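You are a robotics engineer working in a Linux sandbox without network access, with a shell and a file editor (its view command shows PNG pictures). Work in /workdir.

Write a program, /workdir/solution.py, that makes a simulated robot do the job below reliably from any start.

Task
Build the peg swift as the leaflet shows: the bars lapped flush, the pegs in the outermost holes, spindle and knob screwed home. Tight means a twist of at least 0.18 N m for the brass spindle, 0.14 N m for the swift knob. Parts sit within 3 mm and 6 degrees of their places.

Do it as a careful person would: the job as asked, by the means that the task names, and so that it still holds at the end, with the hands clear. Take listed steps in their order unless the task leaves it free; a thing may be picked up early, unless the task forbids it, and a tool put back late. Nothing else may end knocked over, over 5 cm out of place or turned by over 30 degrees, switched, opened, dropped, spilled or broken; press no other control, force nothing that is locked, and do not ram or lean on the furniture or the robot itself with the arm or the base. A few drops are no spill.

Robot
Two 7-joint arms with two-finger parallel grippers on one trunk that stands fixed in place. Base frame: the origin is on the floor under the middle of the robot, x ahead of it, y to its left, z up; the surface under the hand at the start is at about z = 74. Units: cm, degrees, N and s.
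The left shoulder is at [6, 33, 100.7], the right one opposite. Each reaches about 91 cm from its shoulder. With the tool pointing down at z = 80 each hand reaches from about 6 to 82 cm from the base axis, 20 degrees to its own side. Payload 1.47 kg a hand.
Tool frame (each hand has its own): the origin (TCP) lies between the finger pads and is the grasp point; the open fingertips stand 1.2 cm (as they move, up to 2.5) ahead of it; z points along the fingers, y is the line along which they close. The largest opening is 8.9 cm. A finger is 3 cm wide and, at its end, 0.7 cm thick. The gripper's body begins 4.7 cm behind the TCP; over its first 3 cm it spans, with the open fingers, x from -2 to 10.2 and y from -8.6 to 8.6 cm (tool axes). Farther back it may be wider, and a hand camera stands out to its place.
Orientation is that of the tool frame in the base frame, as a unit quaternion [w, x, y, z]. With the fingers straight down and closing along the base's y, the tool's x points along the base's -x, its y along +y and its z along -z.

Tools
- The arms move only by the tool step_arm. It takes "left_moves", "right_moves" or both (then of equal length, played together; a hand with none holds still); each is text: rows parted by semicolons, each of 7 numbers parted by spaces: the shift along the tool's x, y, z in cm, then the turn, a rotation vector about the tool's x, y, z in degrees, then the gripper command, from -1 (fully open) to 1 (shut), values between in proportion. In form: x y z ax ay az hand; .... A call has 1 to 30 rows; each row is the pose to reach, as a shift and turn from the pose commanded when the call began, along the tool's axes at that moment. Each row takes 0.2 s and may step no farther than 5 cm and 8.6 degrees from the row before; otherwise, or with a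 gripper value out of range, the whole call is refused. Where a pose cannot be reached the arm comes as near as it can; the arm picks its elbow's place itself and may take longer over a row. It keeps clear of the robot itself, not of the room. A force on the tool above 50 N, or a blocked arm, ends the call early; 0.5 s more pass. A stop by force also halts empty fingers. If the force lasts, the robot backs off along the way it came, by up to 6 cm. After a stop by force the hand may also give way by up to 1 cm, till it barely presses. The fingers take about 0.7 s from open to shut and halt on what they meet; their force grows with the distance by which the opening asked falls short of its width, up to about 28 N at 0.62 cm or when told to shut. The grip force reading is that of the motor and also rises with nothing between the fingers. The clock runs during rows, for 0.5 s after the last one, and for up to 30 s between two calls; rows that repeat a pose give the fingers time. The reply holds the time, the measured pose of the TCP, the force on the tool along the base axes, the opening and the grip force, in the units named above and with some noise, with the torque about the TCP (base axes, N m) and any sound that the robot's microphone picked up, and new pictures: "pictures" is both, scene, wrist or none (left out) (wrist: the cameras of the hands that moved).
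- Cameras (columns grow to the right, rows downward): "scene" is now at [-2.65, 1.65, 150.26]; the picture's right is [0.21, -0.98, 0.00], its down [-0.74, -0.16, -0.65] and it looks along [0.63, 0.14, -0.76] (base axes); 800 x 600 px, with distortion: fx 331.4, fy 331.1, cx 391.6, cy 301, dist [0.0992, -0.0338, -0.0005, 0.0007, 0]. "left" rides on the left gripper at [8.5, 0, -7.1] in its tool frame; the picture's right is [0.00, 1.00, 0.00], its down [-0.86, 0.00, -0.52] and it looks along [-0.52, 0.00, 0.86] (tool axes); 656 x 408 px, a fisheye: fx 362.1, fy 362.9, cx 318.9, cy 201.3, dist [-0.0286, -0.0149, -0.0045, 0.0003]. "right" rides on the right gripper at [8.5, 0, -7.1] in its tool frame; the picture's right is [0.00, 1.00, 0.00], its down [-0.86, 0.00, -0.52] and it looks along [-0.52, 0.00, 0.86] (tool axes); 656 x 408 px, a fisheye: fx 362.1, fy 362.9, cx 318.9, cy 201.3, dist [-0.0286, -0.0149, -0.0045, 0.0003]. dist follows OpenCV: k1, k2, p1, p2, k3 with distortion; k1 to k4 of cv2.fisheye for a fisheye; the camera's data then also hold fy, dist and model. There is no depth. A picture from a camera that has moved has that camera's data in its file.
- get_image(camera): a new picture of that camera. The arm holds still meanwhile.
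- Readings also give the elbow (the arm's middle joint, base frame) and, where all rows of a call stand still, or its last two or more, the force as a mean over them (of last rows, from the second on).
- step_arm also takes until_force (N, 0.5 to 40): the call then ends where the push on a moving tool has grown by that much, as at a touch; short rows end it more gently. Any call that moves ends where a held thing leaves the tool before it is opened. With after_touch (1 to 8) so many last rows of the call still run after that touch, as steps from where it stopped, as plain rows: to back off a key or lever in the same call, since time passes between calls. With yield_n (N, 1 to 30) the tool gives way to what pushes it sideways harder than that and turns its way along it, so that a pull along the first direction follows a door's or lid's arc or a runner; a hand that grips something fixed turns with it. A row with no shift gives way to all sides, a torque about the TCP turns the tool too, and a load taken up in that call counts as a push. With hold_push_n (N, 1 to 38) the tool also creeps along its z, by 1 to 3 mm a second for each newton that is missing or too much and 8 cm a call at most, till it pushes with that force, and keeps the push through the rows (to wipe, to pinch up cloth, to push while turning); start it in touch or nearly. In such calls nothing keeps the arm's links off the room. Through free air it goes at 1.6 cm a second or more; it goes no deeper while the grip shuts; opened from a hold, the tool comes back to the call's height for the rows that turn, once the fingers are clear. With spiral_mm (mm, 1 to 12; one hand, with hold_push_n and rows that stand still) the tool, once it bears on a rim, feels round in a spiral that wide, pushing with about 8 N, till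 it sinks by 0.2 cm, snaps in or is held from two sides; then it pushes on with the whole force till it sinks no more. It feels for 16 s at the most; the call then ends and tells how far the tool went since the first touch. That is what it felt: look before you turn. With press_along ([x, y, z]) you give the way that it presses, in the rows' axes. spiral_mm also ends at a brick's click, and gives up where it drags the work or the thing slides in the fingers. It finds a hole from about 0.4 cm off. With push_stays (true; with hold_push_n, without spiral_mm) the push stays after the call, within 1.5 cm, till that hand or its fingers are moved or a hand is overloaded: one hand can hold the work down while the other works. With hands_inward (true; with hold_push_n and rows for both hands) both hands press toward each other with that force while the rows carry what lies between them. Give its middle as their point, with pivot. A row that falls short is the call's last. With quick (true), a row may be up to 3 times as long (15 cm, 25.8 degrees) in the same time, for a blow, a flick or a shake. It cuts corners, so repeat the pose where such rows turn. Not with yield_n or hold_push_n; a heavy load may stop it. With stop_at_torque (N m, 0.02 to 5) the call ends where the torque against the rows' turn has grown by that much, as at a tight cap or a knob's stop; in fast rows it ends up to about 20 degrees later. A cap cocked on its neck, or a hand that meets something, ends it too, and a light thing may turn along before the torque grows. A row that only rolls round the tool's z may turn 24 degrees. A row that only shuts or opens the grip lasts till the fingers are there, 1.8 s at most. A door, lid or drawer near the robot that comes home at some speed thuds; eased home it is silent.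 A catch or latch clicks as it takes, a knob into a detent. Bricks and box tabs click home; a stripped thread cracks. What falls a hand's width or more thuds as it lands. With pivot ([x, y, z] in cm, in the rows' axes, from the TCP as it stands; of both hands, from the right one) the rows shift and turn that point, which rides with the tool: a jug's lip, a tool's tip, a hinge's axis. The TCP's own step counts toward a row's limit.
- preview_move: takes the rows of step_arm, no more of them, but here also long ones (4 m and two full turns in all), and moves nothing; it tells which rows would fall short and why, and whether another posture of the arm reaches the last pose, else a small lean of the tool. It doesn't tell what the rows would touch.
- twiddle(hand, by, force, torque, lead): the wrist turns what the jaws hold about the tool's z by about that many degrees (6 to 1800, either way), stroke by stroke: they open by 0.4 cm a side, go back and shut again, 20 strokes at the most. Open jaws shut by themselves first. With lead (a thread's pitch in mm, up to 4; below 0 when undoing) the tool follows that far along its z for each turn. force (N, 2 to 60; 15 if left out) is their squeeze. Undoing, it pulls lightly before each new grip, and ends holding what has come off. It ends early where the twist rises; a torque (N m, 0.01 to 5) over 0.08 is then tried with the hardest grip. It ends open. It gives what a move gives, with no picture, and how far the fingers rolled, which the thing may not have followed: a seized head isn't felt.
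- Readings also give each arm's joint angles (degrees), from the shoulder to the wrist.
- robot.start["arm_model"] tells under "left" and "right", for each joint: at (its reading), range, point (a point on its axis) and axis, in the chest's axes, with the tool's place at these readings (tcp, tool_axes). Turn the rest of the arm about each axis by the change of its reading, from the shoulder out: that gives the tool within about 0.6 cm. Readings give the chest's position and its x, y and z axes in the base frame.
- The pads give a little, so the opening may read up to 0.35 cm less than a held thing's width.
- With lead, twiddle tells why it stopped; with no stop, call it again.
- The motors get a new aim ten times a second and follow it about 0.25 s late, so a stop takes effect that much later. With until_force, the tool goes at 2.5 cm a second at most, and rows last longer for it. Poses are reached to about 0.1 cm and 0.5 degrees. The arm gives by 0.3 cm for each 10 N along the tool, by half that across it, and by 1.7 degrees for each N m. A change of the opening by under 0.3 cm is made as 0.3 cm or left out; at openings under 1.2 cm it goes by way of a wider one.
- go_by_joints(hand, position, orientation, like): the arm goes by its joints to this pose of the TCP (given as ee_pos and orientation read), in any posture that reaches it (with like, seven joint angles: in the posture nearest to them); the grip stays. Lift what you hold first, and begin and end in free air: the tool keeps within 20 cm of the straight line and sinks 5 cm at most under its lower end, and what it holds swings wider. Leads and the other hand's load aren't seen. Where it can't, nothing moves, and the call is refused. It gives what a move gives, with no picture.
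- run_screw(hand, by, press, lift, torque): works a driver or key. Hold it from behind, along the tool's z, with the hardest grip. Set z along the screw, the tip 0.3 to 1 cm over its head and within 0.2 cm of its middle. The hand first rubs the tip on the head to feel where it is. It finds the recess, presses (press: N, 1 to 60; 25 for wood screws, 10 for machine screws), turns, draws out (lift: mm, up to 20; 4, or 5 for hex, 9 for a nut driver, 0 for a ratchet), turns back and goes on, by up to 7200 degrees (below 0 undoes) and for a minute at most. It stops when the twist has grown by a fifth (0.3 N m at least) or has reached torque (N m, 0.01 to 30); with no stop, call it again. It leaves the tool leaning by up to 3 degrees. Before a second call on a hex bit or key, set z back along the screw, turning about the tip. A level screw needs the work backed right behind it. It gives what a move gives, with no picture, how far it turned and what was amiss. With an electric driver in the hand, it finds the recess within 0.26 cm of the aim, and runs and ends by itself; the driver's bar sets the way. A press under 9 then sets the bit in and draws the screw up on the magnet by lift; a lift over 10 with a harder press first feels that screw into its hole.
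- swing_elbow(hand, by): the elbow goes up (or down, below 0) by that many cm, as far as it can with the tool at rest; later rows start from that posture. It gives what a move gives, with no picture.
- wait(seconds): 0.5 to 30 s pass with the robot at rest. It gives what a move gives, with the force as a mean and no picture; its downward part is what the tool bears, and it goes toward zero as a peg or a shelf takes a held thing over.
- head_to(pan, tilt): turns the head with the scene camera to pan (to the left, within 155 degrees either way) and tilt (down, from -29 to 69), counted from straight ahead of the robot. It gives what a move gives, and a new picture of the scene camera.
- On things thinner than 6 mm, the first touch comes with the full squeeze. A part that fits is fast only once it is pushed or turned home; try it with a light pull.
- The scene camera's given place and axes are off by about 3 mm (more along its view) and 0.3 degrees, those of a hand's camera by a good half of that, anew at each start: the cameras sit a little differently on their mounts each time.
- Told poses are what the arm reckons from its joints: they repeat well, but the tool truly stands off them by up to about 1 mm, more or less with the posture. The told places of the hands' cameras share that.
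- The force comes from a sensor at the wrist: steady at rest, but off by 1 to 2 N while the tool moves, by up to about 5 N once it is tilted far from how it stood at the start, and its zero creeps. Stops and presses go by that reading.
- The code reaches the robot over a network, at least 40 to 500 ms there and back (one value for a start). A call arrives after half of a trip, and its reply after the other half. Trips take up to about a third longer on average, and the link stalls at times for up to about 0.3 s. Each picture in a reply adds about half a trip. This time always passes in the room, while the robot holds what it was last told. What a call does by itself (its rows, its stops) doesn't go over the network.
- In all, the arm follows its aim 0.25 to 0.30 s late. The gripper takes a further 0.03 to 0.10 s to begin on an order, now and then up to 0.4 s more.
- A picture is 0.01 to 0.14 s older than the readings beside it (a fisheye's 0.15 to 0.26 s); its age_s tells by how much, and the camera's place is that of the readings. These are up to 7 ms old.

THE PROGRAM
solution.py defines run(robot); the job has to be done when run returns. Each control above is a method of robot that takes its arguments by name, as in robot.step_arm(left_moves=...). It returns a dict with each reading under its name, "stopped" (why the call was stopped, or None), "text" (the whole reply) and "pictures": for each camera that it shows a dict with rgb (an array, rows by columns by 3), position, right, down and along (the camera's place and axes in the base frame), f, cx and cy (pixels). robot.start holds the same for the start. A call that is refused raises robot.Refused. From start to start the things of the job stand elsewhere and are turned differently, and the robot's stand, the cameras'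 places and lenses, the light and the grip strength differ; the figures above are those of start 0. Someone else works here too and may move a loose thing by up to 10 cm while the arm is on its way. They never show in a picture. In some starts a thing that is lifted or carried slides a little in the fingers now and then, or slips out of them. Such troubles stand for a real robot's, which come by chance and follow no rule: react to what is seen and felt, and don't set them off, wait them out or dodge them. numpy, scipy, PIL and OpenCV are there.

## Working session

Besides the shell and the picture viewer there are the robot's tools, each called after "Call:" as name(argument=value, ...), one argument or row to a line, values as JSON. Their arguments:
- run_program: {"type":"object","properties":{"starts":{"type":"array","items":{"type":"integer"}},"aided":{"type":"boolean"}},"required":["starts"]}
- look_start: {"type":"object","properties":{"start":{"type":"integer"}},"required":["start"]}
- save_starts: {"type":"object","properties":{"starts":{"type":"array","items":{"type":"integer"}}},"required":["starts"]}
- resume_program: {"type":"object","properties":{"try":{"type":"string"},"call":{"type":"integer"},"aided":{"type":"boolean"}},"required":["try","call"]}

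Start 0 reads:
clock: 0.0
left_ee_pos: [42.16, 19.12, 103.37]
left_orientation: [0.0, 0.0, 1.0, 0.0]
left_contact_force: [0.0, 0.0, 0.0]
left_moment: [0.0, 0.0, 0.0]
left_grip_width: 8.88
left_grasp_force: 0.1
left_joint angles: [38.8, -18.5, -15.4, 124.0, -5.0, 73.9, -154.5]
left_elbow: [3.41, 36.88, 130.1]
right_ee_pos: [42.47, -18.49, 107.91]
right_orientation: [0.001, 0.0, 1.0, -0.001]
right_contact_force: [0.0, 0.0, 0.0]
right_moment: [0.0, 0.0, 0.0]
right_grip_width: 8.88
right_grasp_force: 0.0
right_joint angles: [82.5, -27.6, -47.4, 114.8, -20.2, 85.0, -139.6]
right_elbow: [8.49, -43.9, 128.29]
chest position: [-0.01, -0.0, 100.7]
chest axes: [[1.0, -0.0002, 0.0], [0.0002, 1.0, 0.0], [0.0, 0.0, 1.0]]
head pan, tilt: [12.3, 49.7]
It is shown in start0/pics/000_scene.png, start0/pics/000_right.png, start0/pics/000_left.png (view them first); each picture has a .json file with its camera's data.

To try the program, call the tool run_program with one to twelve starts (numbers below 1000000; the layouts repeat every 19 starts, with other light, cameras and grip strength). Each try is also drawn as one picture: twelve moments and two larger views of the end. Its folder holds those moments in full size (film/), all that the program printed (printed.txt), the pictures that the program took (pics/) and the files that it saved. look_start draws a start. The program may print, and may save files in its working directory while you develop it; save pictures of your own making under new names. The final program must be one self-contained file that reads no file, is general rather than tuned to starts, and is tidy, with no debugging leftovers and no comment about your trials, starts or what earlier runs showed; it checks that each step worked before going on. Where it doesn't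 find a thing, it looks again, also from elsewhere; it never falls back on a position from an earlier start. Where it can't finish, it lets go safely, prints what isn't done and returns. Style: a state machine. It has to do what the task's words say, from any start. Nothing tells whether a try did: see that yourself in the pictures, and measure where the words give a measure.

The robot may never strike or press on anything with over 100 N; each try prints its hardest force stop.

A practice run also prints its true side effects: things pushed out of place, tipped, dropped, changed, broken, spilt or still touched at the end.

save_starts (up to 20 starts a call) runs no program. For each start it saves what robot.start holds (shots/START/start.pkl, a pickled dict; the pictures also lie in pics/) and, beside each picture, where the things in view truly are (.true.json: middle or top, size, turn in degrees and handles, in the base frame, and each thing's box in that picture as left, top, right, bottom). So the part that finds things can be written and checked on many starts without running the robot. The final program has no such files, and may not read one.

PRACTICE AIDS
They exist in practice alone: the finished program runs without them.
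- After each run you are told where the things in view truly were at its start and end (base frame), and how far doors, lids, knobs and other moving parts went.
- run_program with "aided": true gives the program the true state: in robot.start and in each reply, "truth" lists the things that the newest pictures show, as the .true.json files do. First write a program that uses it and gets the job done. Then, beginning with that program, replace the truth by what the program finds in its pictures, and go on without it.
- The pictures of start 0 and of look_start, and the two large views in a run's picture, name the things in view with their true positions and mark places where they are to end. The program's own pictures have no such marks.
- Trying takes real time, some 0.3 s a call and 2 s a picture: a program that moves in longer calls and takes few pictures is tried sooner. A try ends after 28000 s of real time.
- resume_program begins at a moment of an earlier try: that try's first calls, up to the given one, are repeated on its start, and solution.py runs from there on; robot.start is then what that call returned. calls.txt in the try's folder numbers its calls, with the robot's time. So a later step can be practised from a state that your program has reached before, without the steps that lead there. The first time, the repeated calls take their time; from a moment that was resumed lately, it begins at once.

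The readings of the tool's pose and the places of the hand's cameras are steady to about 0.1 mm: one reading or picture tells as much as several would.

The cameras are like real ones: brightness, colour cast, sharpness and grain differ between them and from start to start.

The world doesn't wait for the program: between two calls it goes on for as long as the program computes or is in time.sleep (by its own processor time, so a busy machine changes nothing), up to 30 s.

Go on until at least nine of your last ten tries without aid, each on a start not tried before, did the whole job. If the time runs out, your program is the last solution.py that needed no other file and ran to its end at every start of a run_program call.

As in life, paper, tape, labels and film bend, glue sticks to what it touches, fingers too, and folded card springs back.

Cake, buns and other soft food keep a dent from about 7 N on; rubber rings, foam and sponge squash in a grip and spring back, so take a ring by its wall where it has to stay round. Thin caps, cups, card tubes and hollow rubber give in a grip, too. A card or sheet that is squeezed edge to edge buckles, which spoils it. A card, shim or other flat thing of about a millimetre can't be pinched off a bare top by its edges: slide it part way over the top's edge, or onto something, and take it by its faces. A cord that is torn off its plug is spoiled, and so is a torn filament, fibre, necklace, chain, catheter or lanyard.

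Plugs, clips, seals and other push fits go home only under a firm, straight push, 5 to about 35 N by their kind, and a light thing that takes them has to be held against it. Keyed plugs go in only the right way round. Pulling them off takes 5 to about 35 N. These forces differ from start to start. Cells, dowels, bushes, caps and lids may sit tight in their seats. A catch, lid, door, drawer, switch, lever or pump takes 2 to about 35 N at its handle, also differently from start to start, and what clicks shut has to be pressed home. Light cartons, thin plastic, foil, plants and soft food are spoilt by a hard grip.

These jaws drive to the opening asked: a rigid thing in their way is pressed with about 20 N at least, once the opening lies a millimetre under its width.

```bash
cd /workdir; ls -laR . | head -50; cat start0/pics/*.json; nproc; free -g; python3 -V; pip list 2>/dev/null
```

```text
.:
total 16
drwxr-xr-x  4 agent agent 4096 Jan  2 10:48 .
drwxr-xr-x 22 root  root  4096 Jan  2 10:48 ..
drwxr-xr-x  2 agent agent 4096 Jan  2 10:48 pics
drwxr-xr-x  3 agent agent 4096 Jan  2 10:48 start0

./pics:
total 8
drwxr-xr-x 2 agent agent 4096 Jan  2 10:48 .
drwxr-xr-x 4 agent agent 4096 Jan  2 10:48 ..

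./start0:
total 12
drwxr-xr-x 3 agent agent 4096 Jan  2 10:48 .
drwxr-xr-x 4 agent agent 4096 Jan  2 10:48 ..
drwxr-xr-x 2 agent agent 4096 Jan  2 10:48 pics

./start0/pics:
total 1148
drwxr-xr-x 2 agent agent   4096 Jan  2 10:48 .
drwxr-xr-x 3 agent agent   4096 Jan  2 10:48 ..
-rw-r--r-- 1 agent agent    269 Jan  1  1970 000_left.json
-rw-r--r-- 1 agent agent 284733 Jan  1  1970 000_left.png
-rw-r--r-- 1 agent agent    274 Jan  1  1970 000_right.json
-rw-r--r-- 1 agent agent 318701 Jan  1  1970 000_right.png
-rw-r--r-- 1 agent agent    273 Jan  1  1970 000_scene.json
-rw-r--r-- 1 agent agent 545428 Jan  1  1970 000_scene.png
{"position": [33.79, 19.04, 110.36], "right": [0.0009, 1.0, 0.0013], "down": [0.856, -0.0015, 0.5171], "along": [0.5172, 0.0006, -0.856], "f": 362.1, "cx": 318.9, "cy": 201.3, "fy": 362.9, "dist": [-0.0286, -0.0149, -0.0045, 0.0003], "model": "fisheye", "age_s": 0.206}{"position": [33.93, -18.49, 114.85], "right": [0.0007, 1.0, -0.0011], "down": [0.8551, -0.0001, 0.5183], "along": [0.5183, -0.0013, -0.8552], "f": 362.1, "cx": 318.9, "cy": 201.3, "fy": 362.9, "dist": [-0.0286, -0.0149, -0.0045, 0.0003], "model": "fisheye", "age_s": 0.209}{"position": [-2.65, 1.65, 150.26], "right": [0.2132, -0.977, 0.0], "down": [-0.7446, -0.1625, -0.6474], "along": [0.6325, 0.1381, -0.7621], "f": 331.4, "cx": 391.6, "cy": 301.0, "fy": 331.1, "dist": [0.0992, -0.0338, -0.0005, 0.0007, 0], "model": "radial", "age_s": 0.016}2
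               total        used        free      shared  buff/cache   available
Mem:               3           0           3           0           0           3
Swap:              0           0           0
Python 3.13.15
```

View /workdir/start0/pics/000_scene.png

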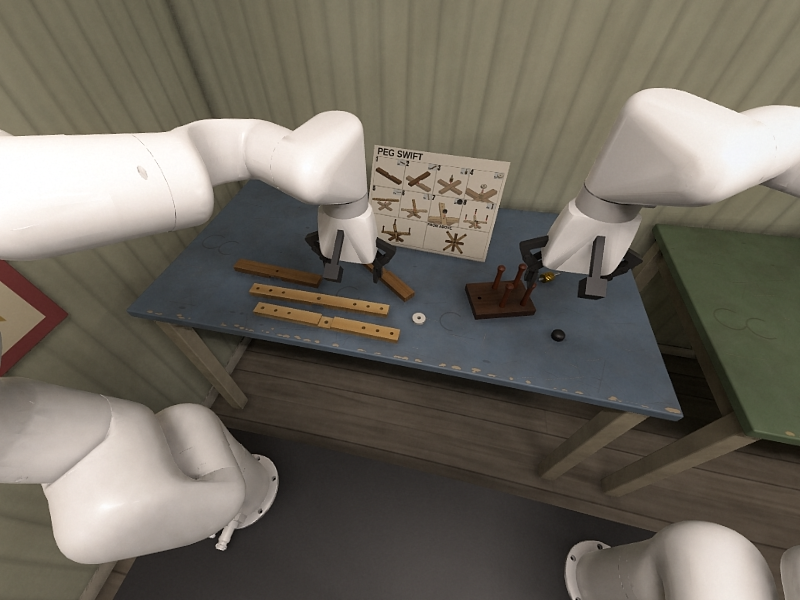

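View /workdir/start0/pics/000_right.png

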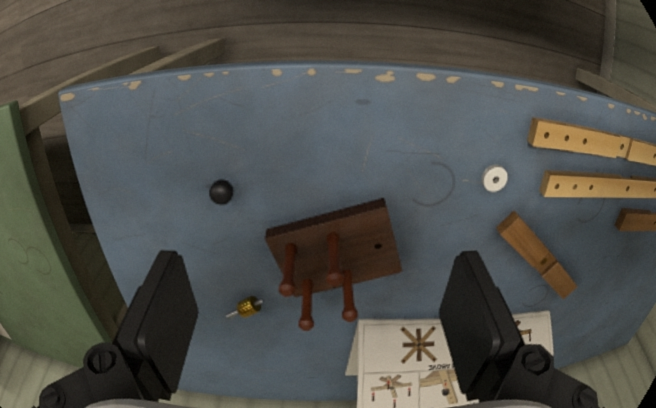

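View /workdir/start0/pics/000_left.png

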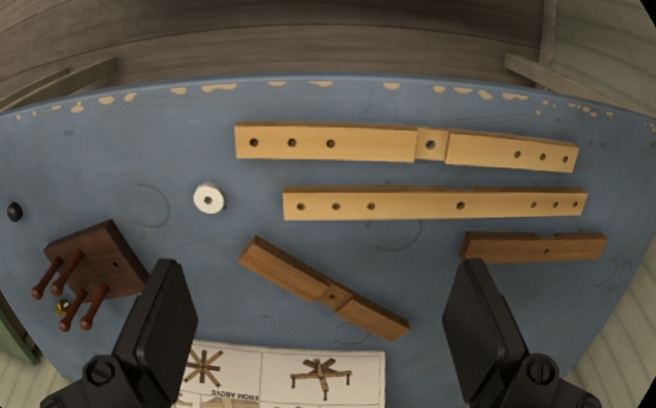

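Call:
look_start(
  start=0,
)

```text
clock: 0.0
left_ee_pos: [42.16, 19.12, 103.37]
left_orientation: [0.0, 0.0, 1.0, 0.0]
left_contact_force: [0.0, 0.0, 0.0]
left_moment: [0.0, 0.0, 0.0]
left_grip_width: 8.88
left_grasp_force: 0.1
left_joint angles: [38.8, -18.5, -15.4, 124.0, -5.0, 73.9, -154.5]
left_elbow: [3.41, 36.88, 130.1]
right_ee_pos: [42.47, -18.49, 107.91]
right_orientation: [0.001, 0.0, 1.0, -0.001]
right_contact_force: [0.0, 0.0, 0.0]
right_moment: [0.0, 0.0, 0.0]
right_grip_width: 8.88
right_grasp_force: 0.0
right_joint angles: [82.5, -27.6, -47.4, 114.8, -20.2, 85.0, -139.6]
right_elbow: [8.49, -43.9, 128.29]
chest position: [-0.01, -0.0, 100.7]
chest axes: [[1.0, -0.0002, 0.0], [0.0002, 1.0, 0.0], [0.0, 0.0, 1.0]]
head pan, tilt: [12.3, 49.7]
pictures: runs/001_start0/pics/000_scene.png, runs/001_start0/pics/000_right.png, runs/001_start0/pics/000_left.png
```

Call:
save_starts(
  starts=[0,1,2,3,4,5,6,7,8,9,10,11,12,13,14,15,16,17,18],
)

```text
shots/0: start.pkl, 
shots/1: start.pkl, 
shots/2: start.pkl, 
shots/3: start.pkl, 
shots/4: start.pkl, 
shots/5: start.pkl, 
shots/6: start.pkl, 
shots/7: start.pkl, 
shots/8: start.pkl, 
shots/9: start.pkl, 
shots/10: start.pkl, 
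shots/11: start.pkl, 
shots/12: start.pkl, 
shots/13: start.pkl, 
shots/14: start.pkl, 
shots/15: start.pkl, 
shots/16: start.pkl, 
shots/17: start.pkl, 
shots/18: start.pkl, 
```

```bash
cd /workdir; ls -R runs shots/0; cat shots/0/pics/*scene*.true.json; echo; python3 -c "
import pickle
d=pickle.load(open('shots/0/start.pkl','rb'))
for k,v in d.items():
    if k=='pictures':
        for c,p in v.items(): print(c,{a:(b if a!='rgb' else b.shape) for a,b in p.items()})
    else: print(k,':',v)
"
```

```text
runs:
001_start0

runs/001_start0:
pics

runs/001_start0/pics:
000_left.json
000_left.png
000_right.json
000_right.png
000_scene.json
000_scene.png

shots/0:
pics
start.pkl

shots/0/pics:
000_left.json
000_left.png
000_right.json
000_right.png
000_scene.json
000_scene.png

stopped : None
text : clock: 0.0
left_ee_pos: [42.16, 19.12, 103.37]
left_orientation: [0.0, 0.0, 1.0, 0.0]
left_contact_force: [0.0, 0.0, 0.0]
left_moment: [0.0, 0.0, 0.0]
left_grip_width: 8.88
left_grasp_force: 0.1
left_joint angles: [38.8, -18.5, -15.4, 124.0, -5.0, 73.9, -154.5]
left_elbow: [3.41, 36.88, 130.1]
right_ee_pos: [42.47, -18.49, 107.91]
right_orientation: [0.001, 0.0, 1.0, -0.001]
right_contact_force: [0.0, 0.0, 0.0]
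right_moment: [0.0, 0.0, 0.0]
right_grip_width: 8.88
right_grasp_force: 0.0
right_joint angles: [82.5, -27.6, -47.4, 114.8, -20.2, 85.0, -139.6]
right_elbow: [8.49, -43.9, 128.29]
chest position: [-0.01, -0.0, 100.7]
chest axes: [[1.0, -0.0002, 0.0], [0.0002, 1.0, 0.0], [0.0, 0.0, 1.0]]
head pan, tilt: [12.3, 49.7]
clock : 0.0
left_ee_pos : [42.16, 19.12, 103.37]
left_orientation : [0.0, 0.0, 1.0, 0.0]
left_contact_force : [0.0, 0.0, 0.0]
left_moment : [0.0, 0.0, 0.0]
left_grip_width : 8.88
left_grasp_force : 0.1
left_joint angles : [38.8, -18.5, -15.4, 124.0, -5.0, 73.9, -154.5]
left_elbow : [3.41, 36.88, 130.1]
right_ee_pos : [42.47, -18.49, 107.91]
right_orientation : [0.001, 0.0, 1.0, -0.001]
right_contact_force : [0.0, 0.0, 0.0]
right_moment : [0.0, 0.0, 0.0]
right_grip_width : 8.88
right_grasp_force : 0.0
right_joint angles : [82.5, -27.6, -47.4, 114.8, -20.2, 85.0, -139.6]
right_elbow : [8.49, -43.9, 128.29]
chest position : [-0.01, -0.0, 100.7]
chest axes : [[1.0, -0.0002, 0.0], [0.0002, 1.0, 0.0], [0.0, 0.0, 1.0]]
head pan, tilt : [12.3, 49.7]
scene {'position': array([ -2.65,   1.65, 150.26]), 'right': array([ 0.2132, -0.977 ,  0.    ]), 'down': array([-0.7446, -0.1625, -0.6474]), 'along': array([ 0.6325,  0.1381, -0.7621]), 'f': 331.4, 'cx': 391.6, 'cy': 301.0, 'fy': 331.1, 'dist': array([ 0.0992, -0.0338, -0.0005,  0.0007,  0.    ]), 'model': 'radial', 'age_s': 0.016, 'rgb': (600, 800, 3)}
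right {'position': array([ 33.93, -18.49, 114.85]), 'right': array([ 7.0e-04,  1.0e+00, -1.1e-03]), 'down': array([ 8.551e-01, -1.000e-04,  5.183e-01]), 'along': array([ 0.5183, -0.0013, -0.8552]), 'f': 362.1, 'cx': 318.9, 'cy': 201.3, 'fy': 362.9, 'dist': array([-0.0286, -0.0149, -0.0045,  0.0003]), 'model': 'fisheye', 'age_s': 0.209, 'rgb': (408, 656, 3)}
left {'position': array([ 33.79,  19.04, 110.36]), 'right': array([9.0e-04, 1.0e+00, 1.3e-03]), 'down': array([ 0.856 , -0.0015,  0.5171]), 'along': array([ 5.172e-01,  6.000e-04, -8.560e-01]), 'f': 362.1, 'cx': 318.9, 'cy': 201.3, 'fy': 362.9, 'dist': array([-0.0286, -0.0149, -0.0045,  0.0003]), 'model': 'fisheye', 'age_s': 0.206, 'rgb': (408, 656, 3)}
arm_model : {'left': {'at': [38.79, -18.47, -15.37, 123.97, -5.04, 73.94, -154.46], 'range': [[-175.0, 175.0], [-116.0, 118.0], [-175.0, 175.0], [-3.0, 181.0], [-175.0, 175.0], [-95.0, 178.0], [-175.0, 175.0]], 'point': [[6.0, 33.0, 0.0], [6.0, 33.0, 0.0], [-1.24, 38.82, 27.79], [3.38, 36.89, 29.39], [35.29, 22.38, 27.34], [35.29, 22.38, 27.34], [42.15, 19.1, 17.64]], 'axis': [[0.0, 0.0, -1.0], [0.6264, 0.7795, 0.0], [0.247, -0.1985, -0.9485], [0.4081, 0.9091, -0.084], [-0.8669, 0.4147, 0.2766], [0.4316, 0.9021, 0.0004], [-0.0003, -0.0003, 1.0]], 'slides': [False, False, False, False, False, False, False], 'tcp': [42.15, 19.11, 2.66], 'tool_axes': [[-1.0, 0.0005, -0.0003], [0.0005, 1.0, 0.0003], [0.0003, 0.0003, -1.0]]}, 'right': {'at': [82.51, -27.64, -47.38, 114.82, -20.18, 85.03, -139.58], 'range': [[-175.0, 175.0], [-116.0, 118.0], [-175.0, 175.0], [-3.0, 181.0], [-175.0, 175.0], [-95.0, 178.0], [-175.0, 175.0]], 'point': [[6.0, -33.0, 0.0], [6.0, -33.0, 0.0], [4.23, -46.48, 25.96], [8.47, -43.86, 27.6], [36.65, -23.35, 31.89], [36.65, -23.35, 31.89], [42.45, -18.44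, 22.19]], 'axis': [[0.0, 0.0, 1.0], [-0.9915, 0.1304, 0.0], [-0.0605, -0.46, 0.8859], [-0.5864, 0.7346, 0.3414], [0.7586, 0.6458, -0.0867], [-0.6484, 0.7613, -0.0024], [0.0015, -0.0019, -1.0]], 'slides': [False, False, False, False, False, False, False], 'tcp': [42.47, -18.47, 7.21], 'tool_axes': [[-1.0, 0.0, -0.0015], [0.0, 1.0, -0.0019], [0.0015, -0.0019, -1.0]]}}cat: 'shots/0/pics/*scene*.true.json': No such file or directory
```

View /workdir/runs/001_start0/pics/000_scene.png

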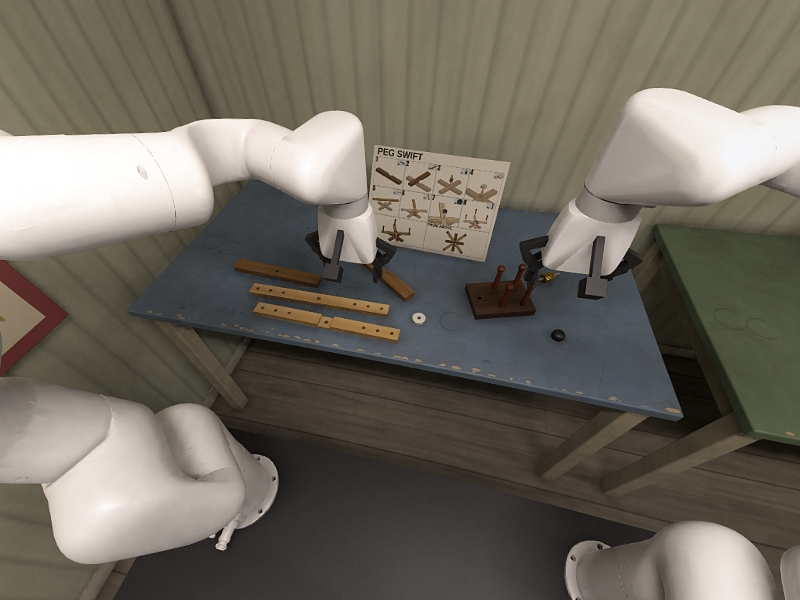

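```bash
cd /workdir; find . -name "*.true*" | head; ls shots/1/pics; python3 -c "
from PIL import Image
import numpy as np
for grp,name in ((range(0,6),'a'),(range(6,12),'b'),(range(12,19),'c')):
    ims=[Image.open(f'shots/{i}/pics/000_scene.png').crop((80,90,720,450)) for i in grp]
    W=Image.new('RGB',(640*2,360*((len(ims)+1)//2)))
    for k,im in enumerate(ims): W.paste(im,((k%2)*640,(k//2)*360))
    W.save(f'/tmp/m_{name}.png')
"; python3 -c "
import cv2, scipy, numpy; print(cv2.__version__, scipy.__version__, numpy.__version__)"
```

```text
000_left.json
000_left.png
000_right.json
000_right.png
000_scene.json
000_scene.png
4.12.0 1.16.1 2.3.5
```

View /tmp/m_a.png

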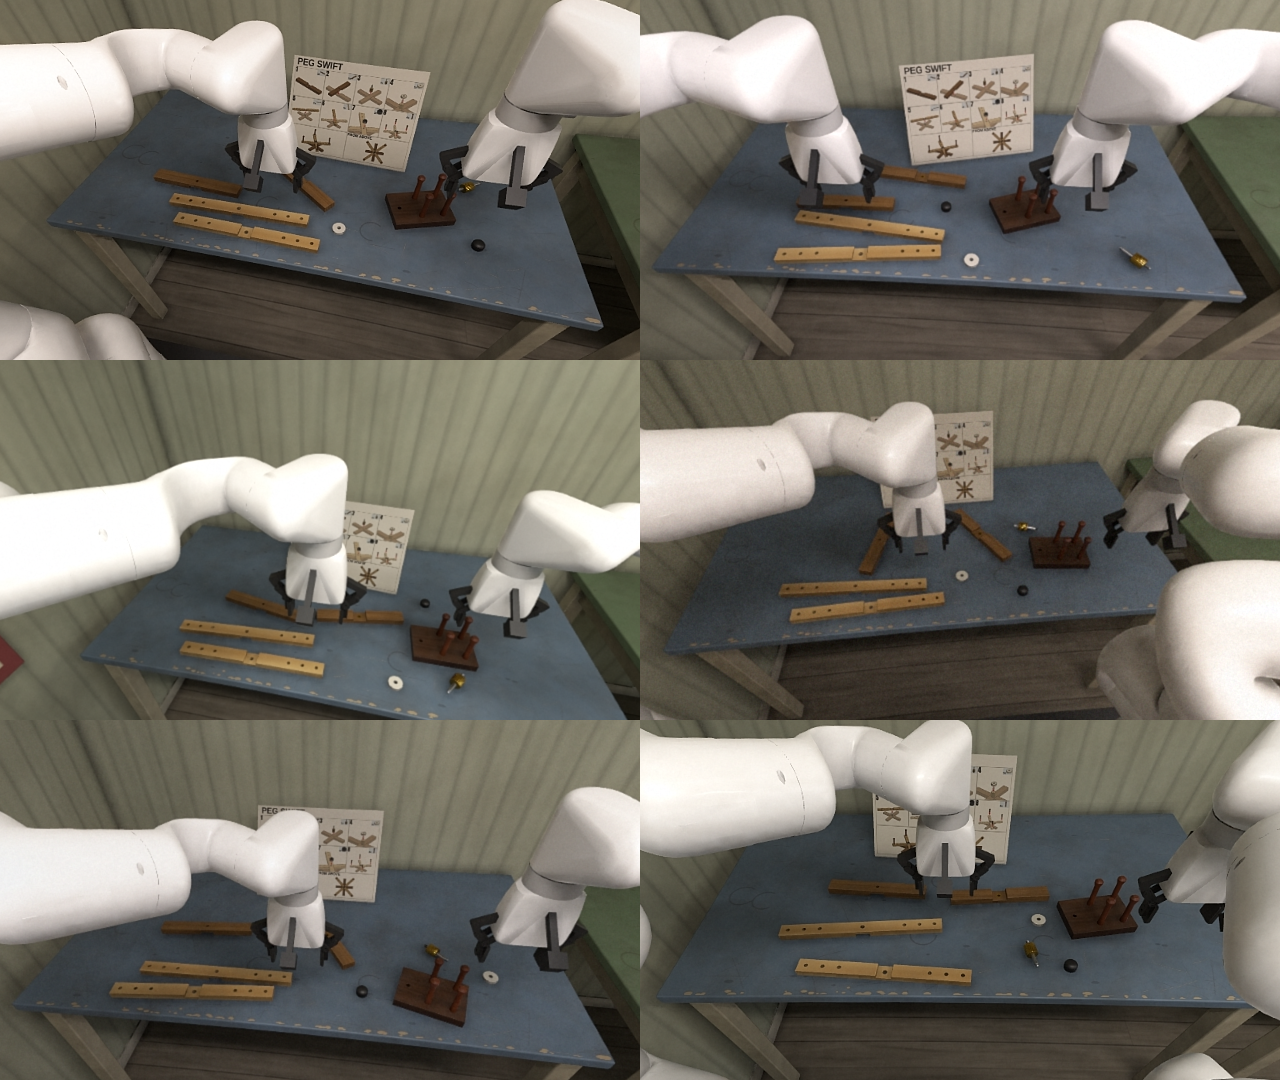

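View /tmp/m_b.png

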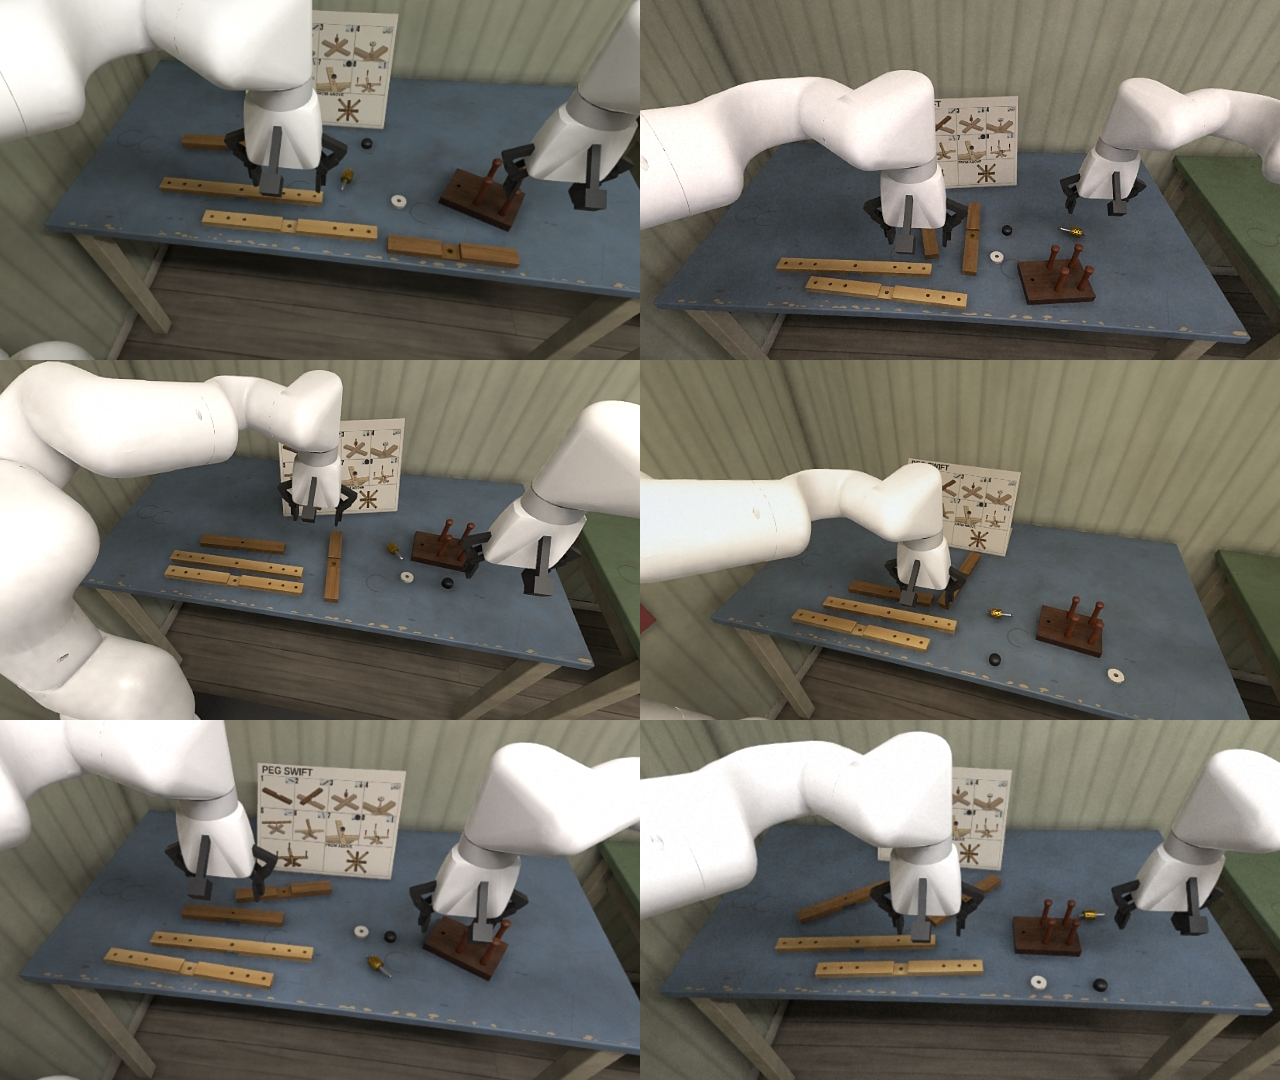

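View /tmp/m_c.png

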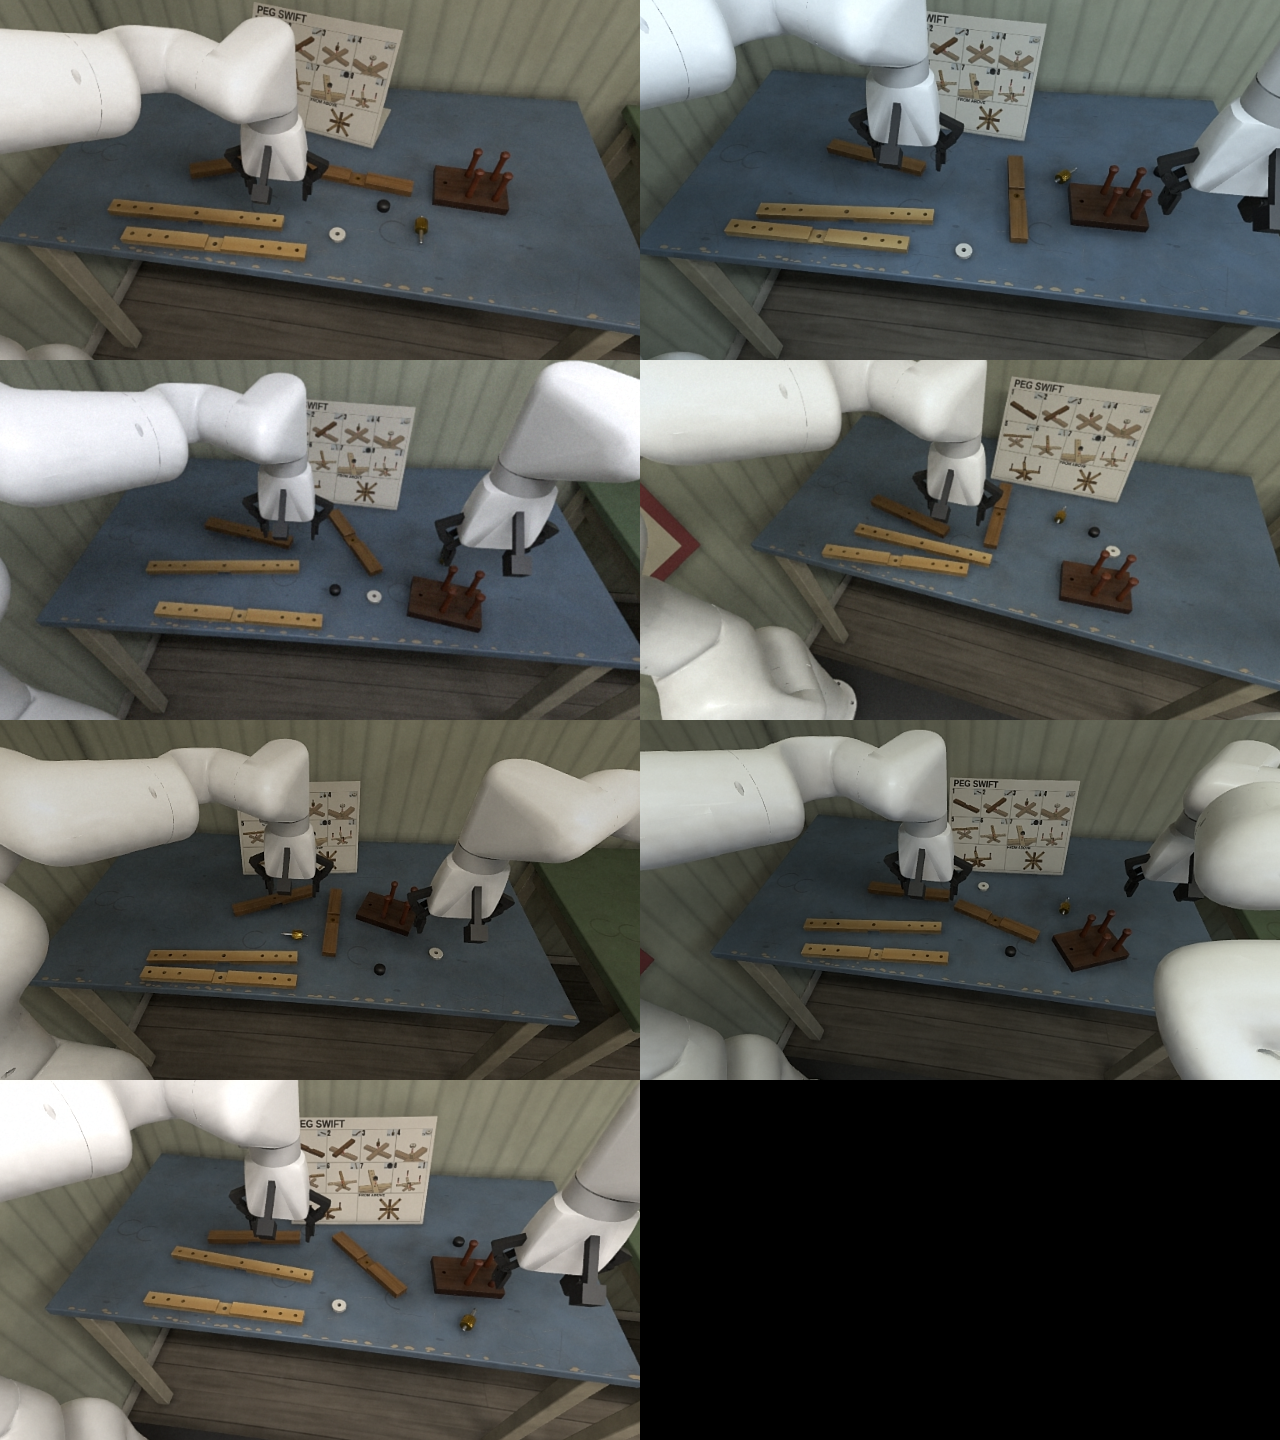

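```bash
cd /workdir; mkdir -p dev; cat > solution.py <<'EOF'
import numpy as np, json, pickle
def run(robot):
    s=robot.start
    print([k for k in s.keys()])
    print(json.dumps(s.get('truth'),default=lambda o:o.tolist() if hasattr(o,'tolist') else str(o),indent=0)[:6000])
    print([a for a in dir(robot) if not a.startswith('_')])
    r=robot.wait(seconds=0.5)
    print(r['text'])
    print(list(r.keys()))
    r=robot.get_image(camera='left')
    print(r['text'])
    print(list(r.keys()))
    print(r.get('truth'))
EOF
```

```text
(no output)
```

Call:
run_program(
  starts=[0],
  aided=true,
)

```text
start 0: the program ran to its end; ended at 1 s after 2 calls; force stops 0; side effects: none; picture: runs/003_start0/film.png
truly, at the start (base frame, cm): 
truly, at the end (base frame, cm): 
['stopped', 'text', 'clock', 'left_ee_pos', 'left_orientation', 'left_contact_force', 'left_moment', 'left_grip_width', 'left_grasp_force', 'left_joint angles', 'left_elbow', 'right_ee_pos', 'right_orientation', 'right_contact_force', 'right_moment', 'right_grip_width', 'right_grasp_force', 'right_joint angles', 'right_elbow', 'chest position', 'chest axes', 'head pan, tilt', 'truth', 'pictures', 'arm_model']
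[]
['Refused', 'start']
clock: 1.1
left_ee_pos: [42.16, 19.13, 103.37]
left_orientation: [0.0, 0.0, 1.0, 0.0]
left_contact_force: [0.1, 0.1, 0.1]
left_mean force: [0.0, 0.01, 0.01]
left_moment: [-0.02, 0.02, 0.0]
left_grip_width: 8.88
left_grasp_force: 0.0
left_joint angles: [38.8, -18.5, -15.4, 124.0, -5.0, 73.9, -154.5]
left_elbow: [3.41, 36.88, 130.1]
right_ee_pos: [42.47, -18.48, 107.91]
right_orientation: [0.001, 0.0, 1.0, -0.001]
right_contact_force: [0.0, 0.0, 0.0]
right_mean force: [0.0, 0.0, 0.0]
right_moment: [-0.01, 0.0, 0.01]
right_grip_width: 8.88
right_grasp_force: 0.0
right_joint angles: [82.5, -27.6, -47.4, 114.8, -20.2, 85.0, -139.6]
right_elbow: [8.49, -43.9, 128.29]
chest position: [-0.01, -0.0, 100.7]
chest axes: [[1.0, 0.0, 0.0], [0.0, 1.0, 0.0], [0.0, 0.0, 1.0]]
head pan, tilt: [12.3, 49.7]
['stopped', 'text', 'clock', 'left_ee_pos', 'left_orientation', 'left_contact_force', 'left_mean force', 'left_moment', 'left_grip_width', 'left_grasp_force', 'left_joint angles', 'left_elbow', 'right_ee_pos', 'right_orientation', 'right_contact_force', 'right_mean force', 'right_moment', 'right_grip_width', 'right_grasp_force', 'right_joint angles', 'right_elbow', 'chest position', 'chest axes', 'head pan, tilt', 'truth', 'pictures']
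taken
['stopped', 'text', 'taken', 'truth', 'pictures']
[]
```

```bash
cd /workdir; ls -R runs/003_start0 | head -30; cat runs/003_start0/calls.txt; cat > dev/lib0.py <<'EOF'
import numpy as np, json, pickle, cv2
from scipy.spatial.transform import Rotation as Rot

def qR(q): return Rot.from_quat([q[1],q[2],q[3],q[0]]).as_matrix()
def Rq(R):
    q=Rot.from_matrix(R).as_quat(); return [q[3],q[0],q[1],q[2]]
DOWN=np.array([[-1.,0,0],[0,1,0],[0,0,-1]])
def Rz(a): return Rot.from_euler('z',a,degrees=True).as_matrix()
def Ry(a): return Rot.from_euler('y',a,degrees=True).as_matrix()
def Rx(a): return Rot.from_euler('x',a,degrees=True).as_matrix()
class A:
    def __init__(s,robot):
        s.r=robot; s.st=robot.start; s.n=0
        s.p={h:np.array(s.st[h+'_ee_pos']) for h in('left','right')}
        s.R={h:qR(s.st[h+'_orientation']) for h in('left','right')}
        s.g={h:-1. for h in('left','right')}
    def move(s,h,p=None,R=None,g=None,step=4.,rs=7.,hold=0,**kw):
        p=s.p[h] if p is None else np.array(p,float); R=s.R[h] if R is None else R
        if g is not None: s.g[h]=g
        while True:
            d=s.R[h].T@(p-s.p[h]); rv=Rot.from_matrix(s.R[h].T@R).as_rotvec(degrees=True)
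            n=int(max(1,np.ceil(np.linalg.norm(d)/step),np.ceil(np.linalg.norm(rv)/rs)))
            m=min(n,30-hold)
            rows=[list(d*k/n)+list(rv*k/n)+[s.g[h]] for k in range(1,m+1)]
            rows+= [rows[-1]]*hold
            o=s.r.step_arm(**{h+'_moves':';'.join(' '.join('%.4f'%v for v in r) for r in rows)},**kw)
            s.st=o
            s.p[h]=s.p[h]+s.R[h]@(d*m/n); s.R[h]=s.R[h]@Rot.from_rotvec(rv*m/n,degrees=True).as_matrix()
            if o['stopped']:
                print('STOP',o['stopped']); s.p[h]=np.array(o[h+'_ee_pos']); s.R[h]=qR(o[h+'_orientation']); return o
            if m==n: return o
    def pic(s,cam,name=None):
        o=s.r.get_image(camera=cam); P=o['pictures'][cam]
        if name: pickle.dump((P,{k:v for k,v in s.st.items() if k!='pictures'}),open(name+'.pkl','wb'))
        return P
EOF
cat dev/lib0.py > solution.py; cat >> solution.py <<'EOF'
def run(robot):
    a=A(robot)
    o=a.move('right',[35,-35,108]); print(o['text'])
    o=a.move('left',[45,8,100],Ry(-45)@DOWN); print(o['text'])
    a.pic('left','l1')
    o=a.move('left',[56,5,94],Ry(-45)@DOWN); print(o['text'])
    a.pic('left','l2')
    o=a.move('left',[35,40,105],DOWN); print(o['text'])
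    a.pic('scene','s1')
EOF
```

```text
runs/003_start0:
calls.txt
film
film.png
pics
printed.txt
solution.py

runs/003_start0/film:
00_0s.png
01_0s.png
02_0s.png
03_0s.png
04_0s.png
05_0s.png
06_1s.png
07_1s.png
08_1s.png
09_1s.png
10_1s.png
11_1s.png

runs/003_start0/pics:
000_left.json
000_left.png
000_right.json
000_right.png
000_scene.json
000_scene.png
002_left.json
1 1.1 s wait
2 1.2 s get_image
```

```bash
cd /workdir; cat > dev/cam.py <<'EOF'
import numpy as np, cv2, json, pickle
def rays(P,uv):
    uv=np.asarray(uv,float).reshape(-1,1,2)
    K=np.array([[P['f'],0,P['cx']],[0,P.get('fy',P['f']),P['cy']],[0,0,1]])
    if P['model']=='fisheye': n=cv2.fisheye.undistortPoints(uv,K,np.array(P['dist'],float)).reshape(-1,2)
    else: n=cv2.undistortPoints(uv,K,np.array(P['dist'],float)).reshape(-1,2)
    return n[:,:1]*np.array(P['right'])+n[:,1:]*np.array(P['down'])+np.array(P['along'])
def onz(P,uv,z):
    r=rays(P,uv); c=np.array(P['position']); return c+r*((z-c[2])/r[:,2:])
def load(path):
    P=json.load(open(path+'.json')); P['rgb']=cv2.imread(path+'.png')[...,::-1].copy(); return P
EOF
python3 -c "
import sys; sys.path.insert(0,'dev')
from cam import *
P=load('shots/0/pics/000_scene')
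print(onz(P,[[486,261],[380,248],[128,311],[682,417],[250,180],[419,318],[558,335],[548,278]],74))
r=rays(P,[[510,162],[375,146]]); print(r)
"

```

```text
[[ 84.42070736 -11.50126215  74.        ]
 [ 83.46701411  24.58975102  74.        ]
 [ 41.13714726  87.31569177  74.        ]
 [ 41.24342818 -54.89730766  74.        ]
 [113.33582604  88.10650566  74.        ]
 [ 56.0245075    6.35550049  74.        ]
 [ 58.40857851 -31.30469595  74.        ]
 [ 80.35555173 -30.46557718  74.        ]]
[[ 1.01101915 -0.13527199 -0.49746329]
 [ 0.96366598  0.26078717 -0.46503399]]
```

```bash
cd /workdir; cat >> dev/cam.py <<'EOF'
def tri(obs):
    A=np.zeros((3,3)); b=np.zeros(3)
    for P,uv in obs:
        r=rays(P,[uv])[0]; r/=np.linalg.norm(r); M=np.eye(3)-np.outer(r,r); A+=M; b+=M@np.array(P['position'])
    return np.linalg.solve(A,b)
EOF
python3 -c "
import sys; sys.path.insert(0,'dev')
from cam import *
S=load('shots/0/pics/000_scene');L=load('shots/0/pics/000_left');R=load('shots/0/pics/000_right')
print(tri([(S,[419,318]),(L,[209,199]),(R,[495,179])]))
print(tri([(L,[209,199]),(R,[495,179])]))
print(tri([(S,[486,261]),(R,[358,319])]))
print(tri([(S,[558,335]),(R,[221,191]),(L,[14,211])]))
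"

```

```text
[55.19835788  6.03094205 74.45085809]
[55.11393034  5.87865791 74.22173846]
[ 84.86595272 -11.5726504   72.80450869]
[ 56.911807   -30.96552956  75.13527042]
```

```bash
cd /workdir; cat dev/lib0.py > solution.py; cat >> solution.py <<'EOF'
def run(robot):
    a=A(robot)
    o=a.move('right',[35,-35,108]); print(o['text'])
    o=a.move('left',[62,8,92],Ry(-45)@DOWN); print(o['text'])
    a.pic('left','l1')
    o=a.move('left',[72,14,90],Ry(-45)@DOWN); print(o['text'])
    a.pic('left','l2')
    o=a.move('left',[72,-1,90],Ry(-45)@DOWN); print(o['text'])
    a.pic('left','l3')
    o=a.move('left',[74,-1,83],Ry(-45)@DOWN); print(o['text'])
    a.pic('left','l4')
    o=a.move('left',[74,14,83],Ry(-45)@DOWN); print(o['text'])
    a.pic('left','l5')
    o=a.move('left',[62,8,92],Ry(-45)@DOWN); print(o['text'])
    o=a.move('left',[35,50,105],DOWN); print(o['text'])
    a.pic('scene','s1')
EOF
```

```text
(no output)
```

Call:
run_program(
  starts=[0],
)

```text
start 0: the program ran to its end; ended at 18 s after 14 calls; force stops 0; side effects: none; picture: runs/004_start0/film.png
truly, at the start (base frame, cm): 
truly, at the end (base frame, cm): 
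[1.0, 0.0, 0.0], [0.0, 1.0, 0.0], [0.0, 0.0, 1.0]]
head pan, tilt: [12.3, 49.7]
clock: 12.6
left_ee_pos: [74.07, 13.88, 83.07]
left_orientation: [0.383, 0.001, 0.924, 0.0]
left_contact_force: [-0.2, 0.0, -0.2]
left_moment: [0.0, -0.02, 0.0]
left_grip_width: 8.88
left_grasp_force: 0.0
left_joint angles: [30.5, 41.7, -22.9, 97.7, -67.6, -1.9, -92.8]
left_elbow: [26.9, 22.98, 119.39]
right_ee_pos: [35.11, -34.97, 107.97]
right_orientation: [0.001, 0.0, 1.0, -0.001]
right_contact_force: [0.3, -0.1, 0.0]
right_moment: [0.01, 0.06, 0.01]
right_grip_width: 8.88
right_grasp_force: 0.1
right_joint angles: [63.8, -55.5, -38.7, 127.9, -31.6, 99.2, -146.1]
right_elbow: [-0.69, -54.01, 120.71]
left joints allow a turn about the tool's z of: [90.0, -360.0]
chest position: [-0.01, -0.0, 100.7]
chest axes: [[1.0, 0.0, 0.0], [0.0, 1.0, 0.0], [0.0, 0.0, 1.0]]
head pan, tilt: [12.3, 49.7]
clock: 14.3
left_ee_pos: [61.94, 7.97, 92.02]
left_orientation: [0.383, 0.0, 0.924, 0.001]
left_contact_force: [-0.1, 0.1, 0.1]
left_moment: [0.01, 0.02, -0.01]
left_grip_width: 8.88
left_grasp_force: 0.2
left_joint angles: [45.0, 15.3, -22.6, 119.8, -70.3, 12.5, -89.4]
left_elbow: [16.2, 25.58, 127.72]
right_ee_pos: [35.12, -34.96, 107.98]
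right_orientation: [0.0, 0.0, 1.0, -0.001]
right_contact_force: [0.1, -0.2, 0.3]
right_moment: [0.03, 0.02, 0.0]
right_grip_width: 8.88
right_grasp_force: 0.1
right_joint angles: [63.9, -55.5, -38.7, 127.9, -31.6, 99.2, -146.1]
right_elbow: [-0.69, -54.01, 120.71]
left joints allow a turn about the tool's z of: [80.0, -360.0]
chest position: [-0.0, 0.01, 100.7]
chest axes: [[1.0, 0.0, -0.0001], [0.0, 1.0, -0.0001], [0.0001, 0.0001, 1.0]]
head pan, tilt: [12.3, 49.7]
clock: 18.3
left_ee_pos: [35.03, 50.01, 105.02]
left_orientation: [0.0, 0.001, 1.0, -0.001]
left_contact_force: [0.1, -0.1, 0.1]
left_moment: [0.03, 0.0, 0.0]
left_grip_width: 8.88
left_grasp_force: 0.1
left_joint angles: [50.1, -58.4, -49.3, 125.8, -40.7, 98.3, -168.4]
left_elbow: [-5.8, 53.29, 118.99]
right_ee_pos: [35.11, -34.98, 107.97]
right_orientation: [0.001, 0.0, 1.0, -0.001]
right_contact_force: [0.4, -0.3, 0.2]
right_moment: [0.05, 0.06, 0.0]
right_grip_width: 8.88
right_grasp_force: 0.1
right_joint angles: [63.8, -55.5, -38.7, 127.9, -31.6, 99.2, -146.1]
right_elbow: [-0.69, -54.01, 120.71]
left joints allow a turn about the tool's z of: [40.0, -360.0]
chest position: [-0.01, -0.0, 100.7]
chest axes: [[1.0, 0.0, 0.0], [0.0, 1.0, 0.0], [0.0, 0.0, 1.0]]
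head pan, tilt: [12.3, 49.7]
```

```bash
cd /workdir; ls runs/004_start0 runs/004_start0/pics; python3 -c "
import pickle,cv2,numpy as np
ims=[pickle.load(open(f'runs/004_start0/l{i}.pkl','rb'))[0]['rgb'][::-1,::-1,::-1] for i in range(1,6)]
cv2.imwrite('/tmp/a.png',cv2.resize(ims[0],None,fx=2,fy=2,interpolation=cv2.INTER_CUBIC))
cv2.imwrite('/tmp/b.png',np.vstack([np.hstack(ims[1:3]),np.hstack([ims[4],ims[3]])]))
"
```

```text
runs/004_start0:
calls.txt
film
film.png
l1.pkl
l2.pkl
l3.pkl
l4.pkl
l5.pkl
pics
printed.txt
s1.pkl
solution.py

runs/004_start0/pics:
000_left.json
000_left.png
000_right.json
000_right.png
000_scene.json
000_scene.png
003_left.json
003_left.png
006_left.json
006_left.png
008_left.json
008_left.png
010_left.json
010_left.png
013_left.json
013_left.png
017_scene.json
017_scene.png
```

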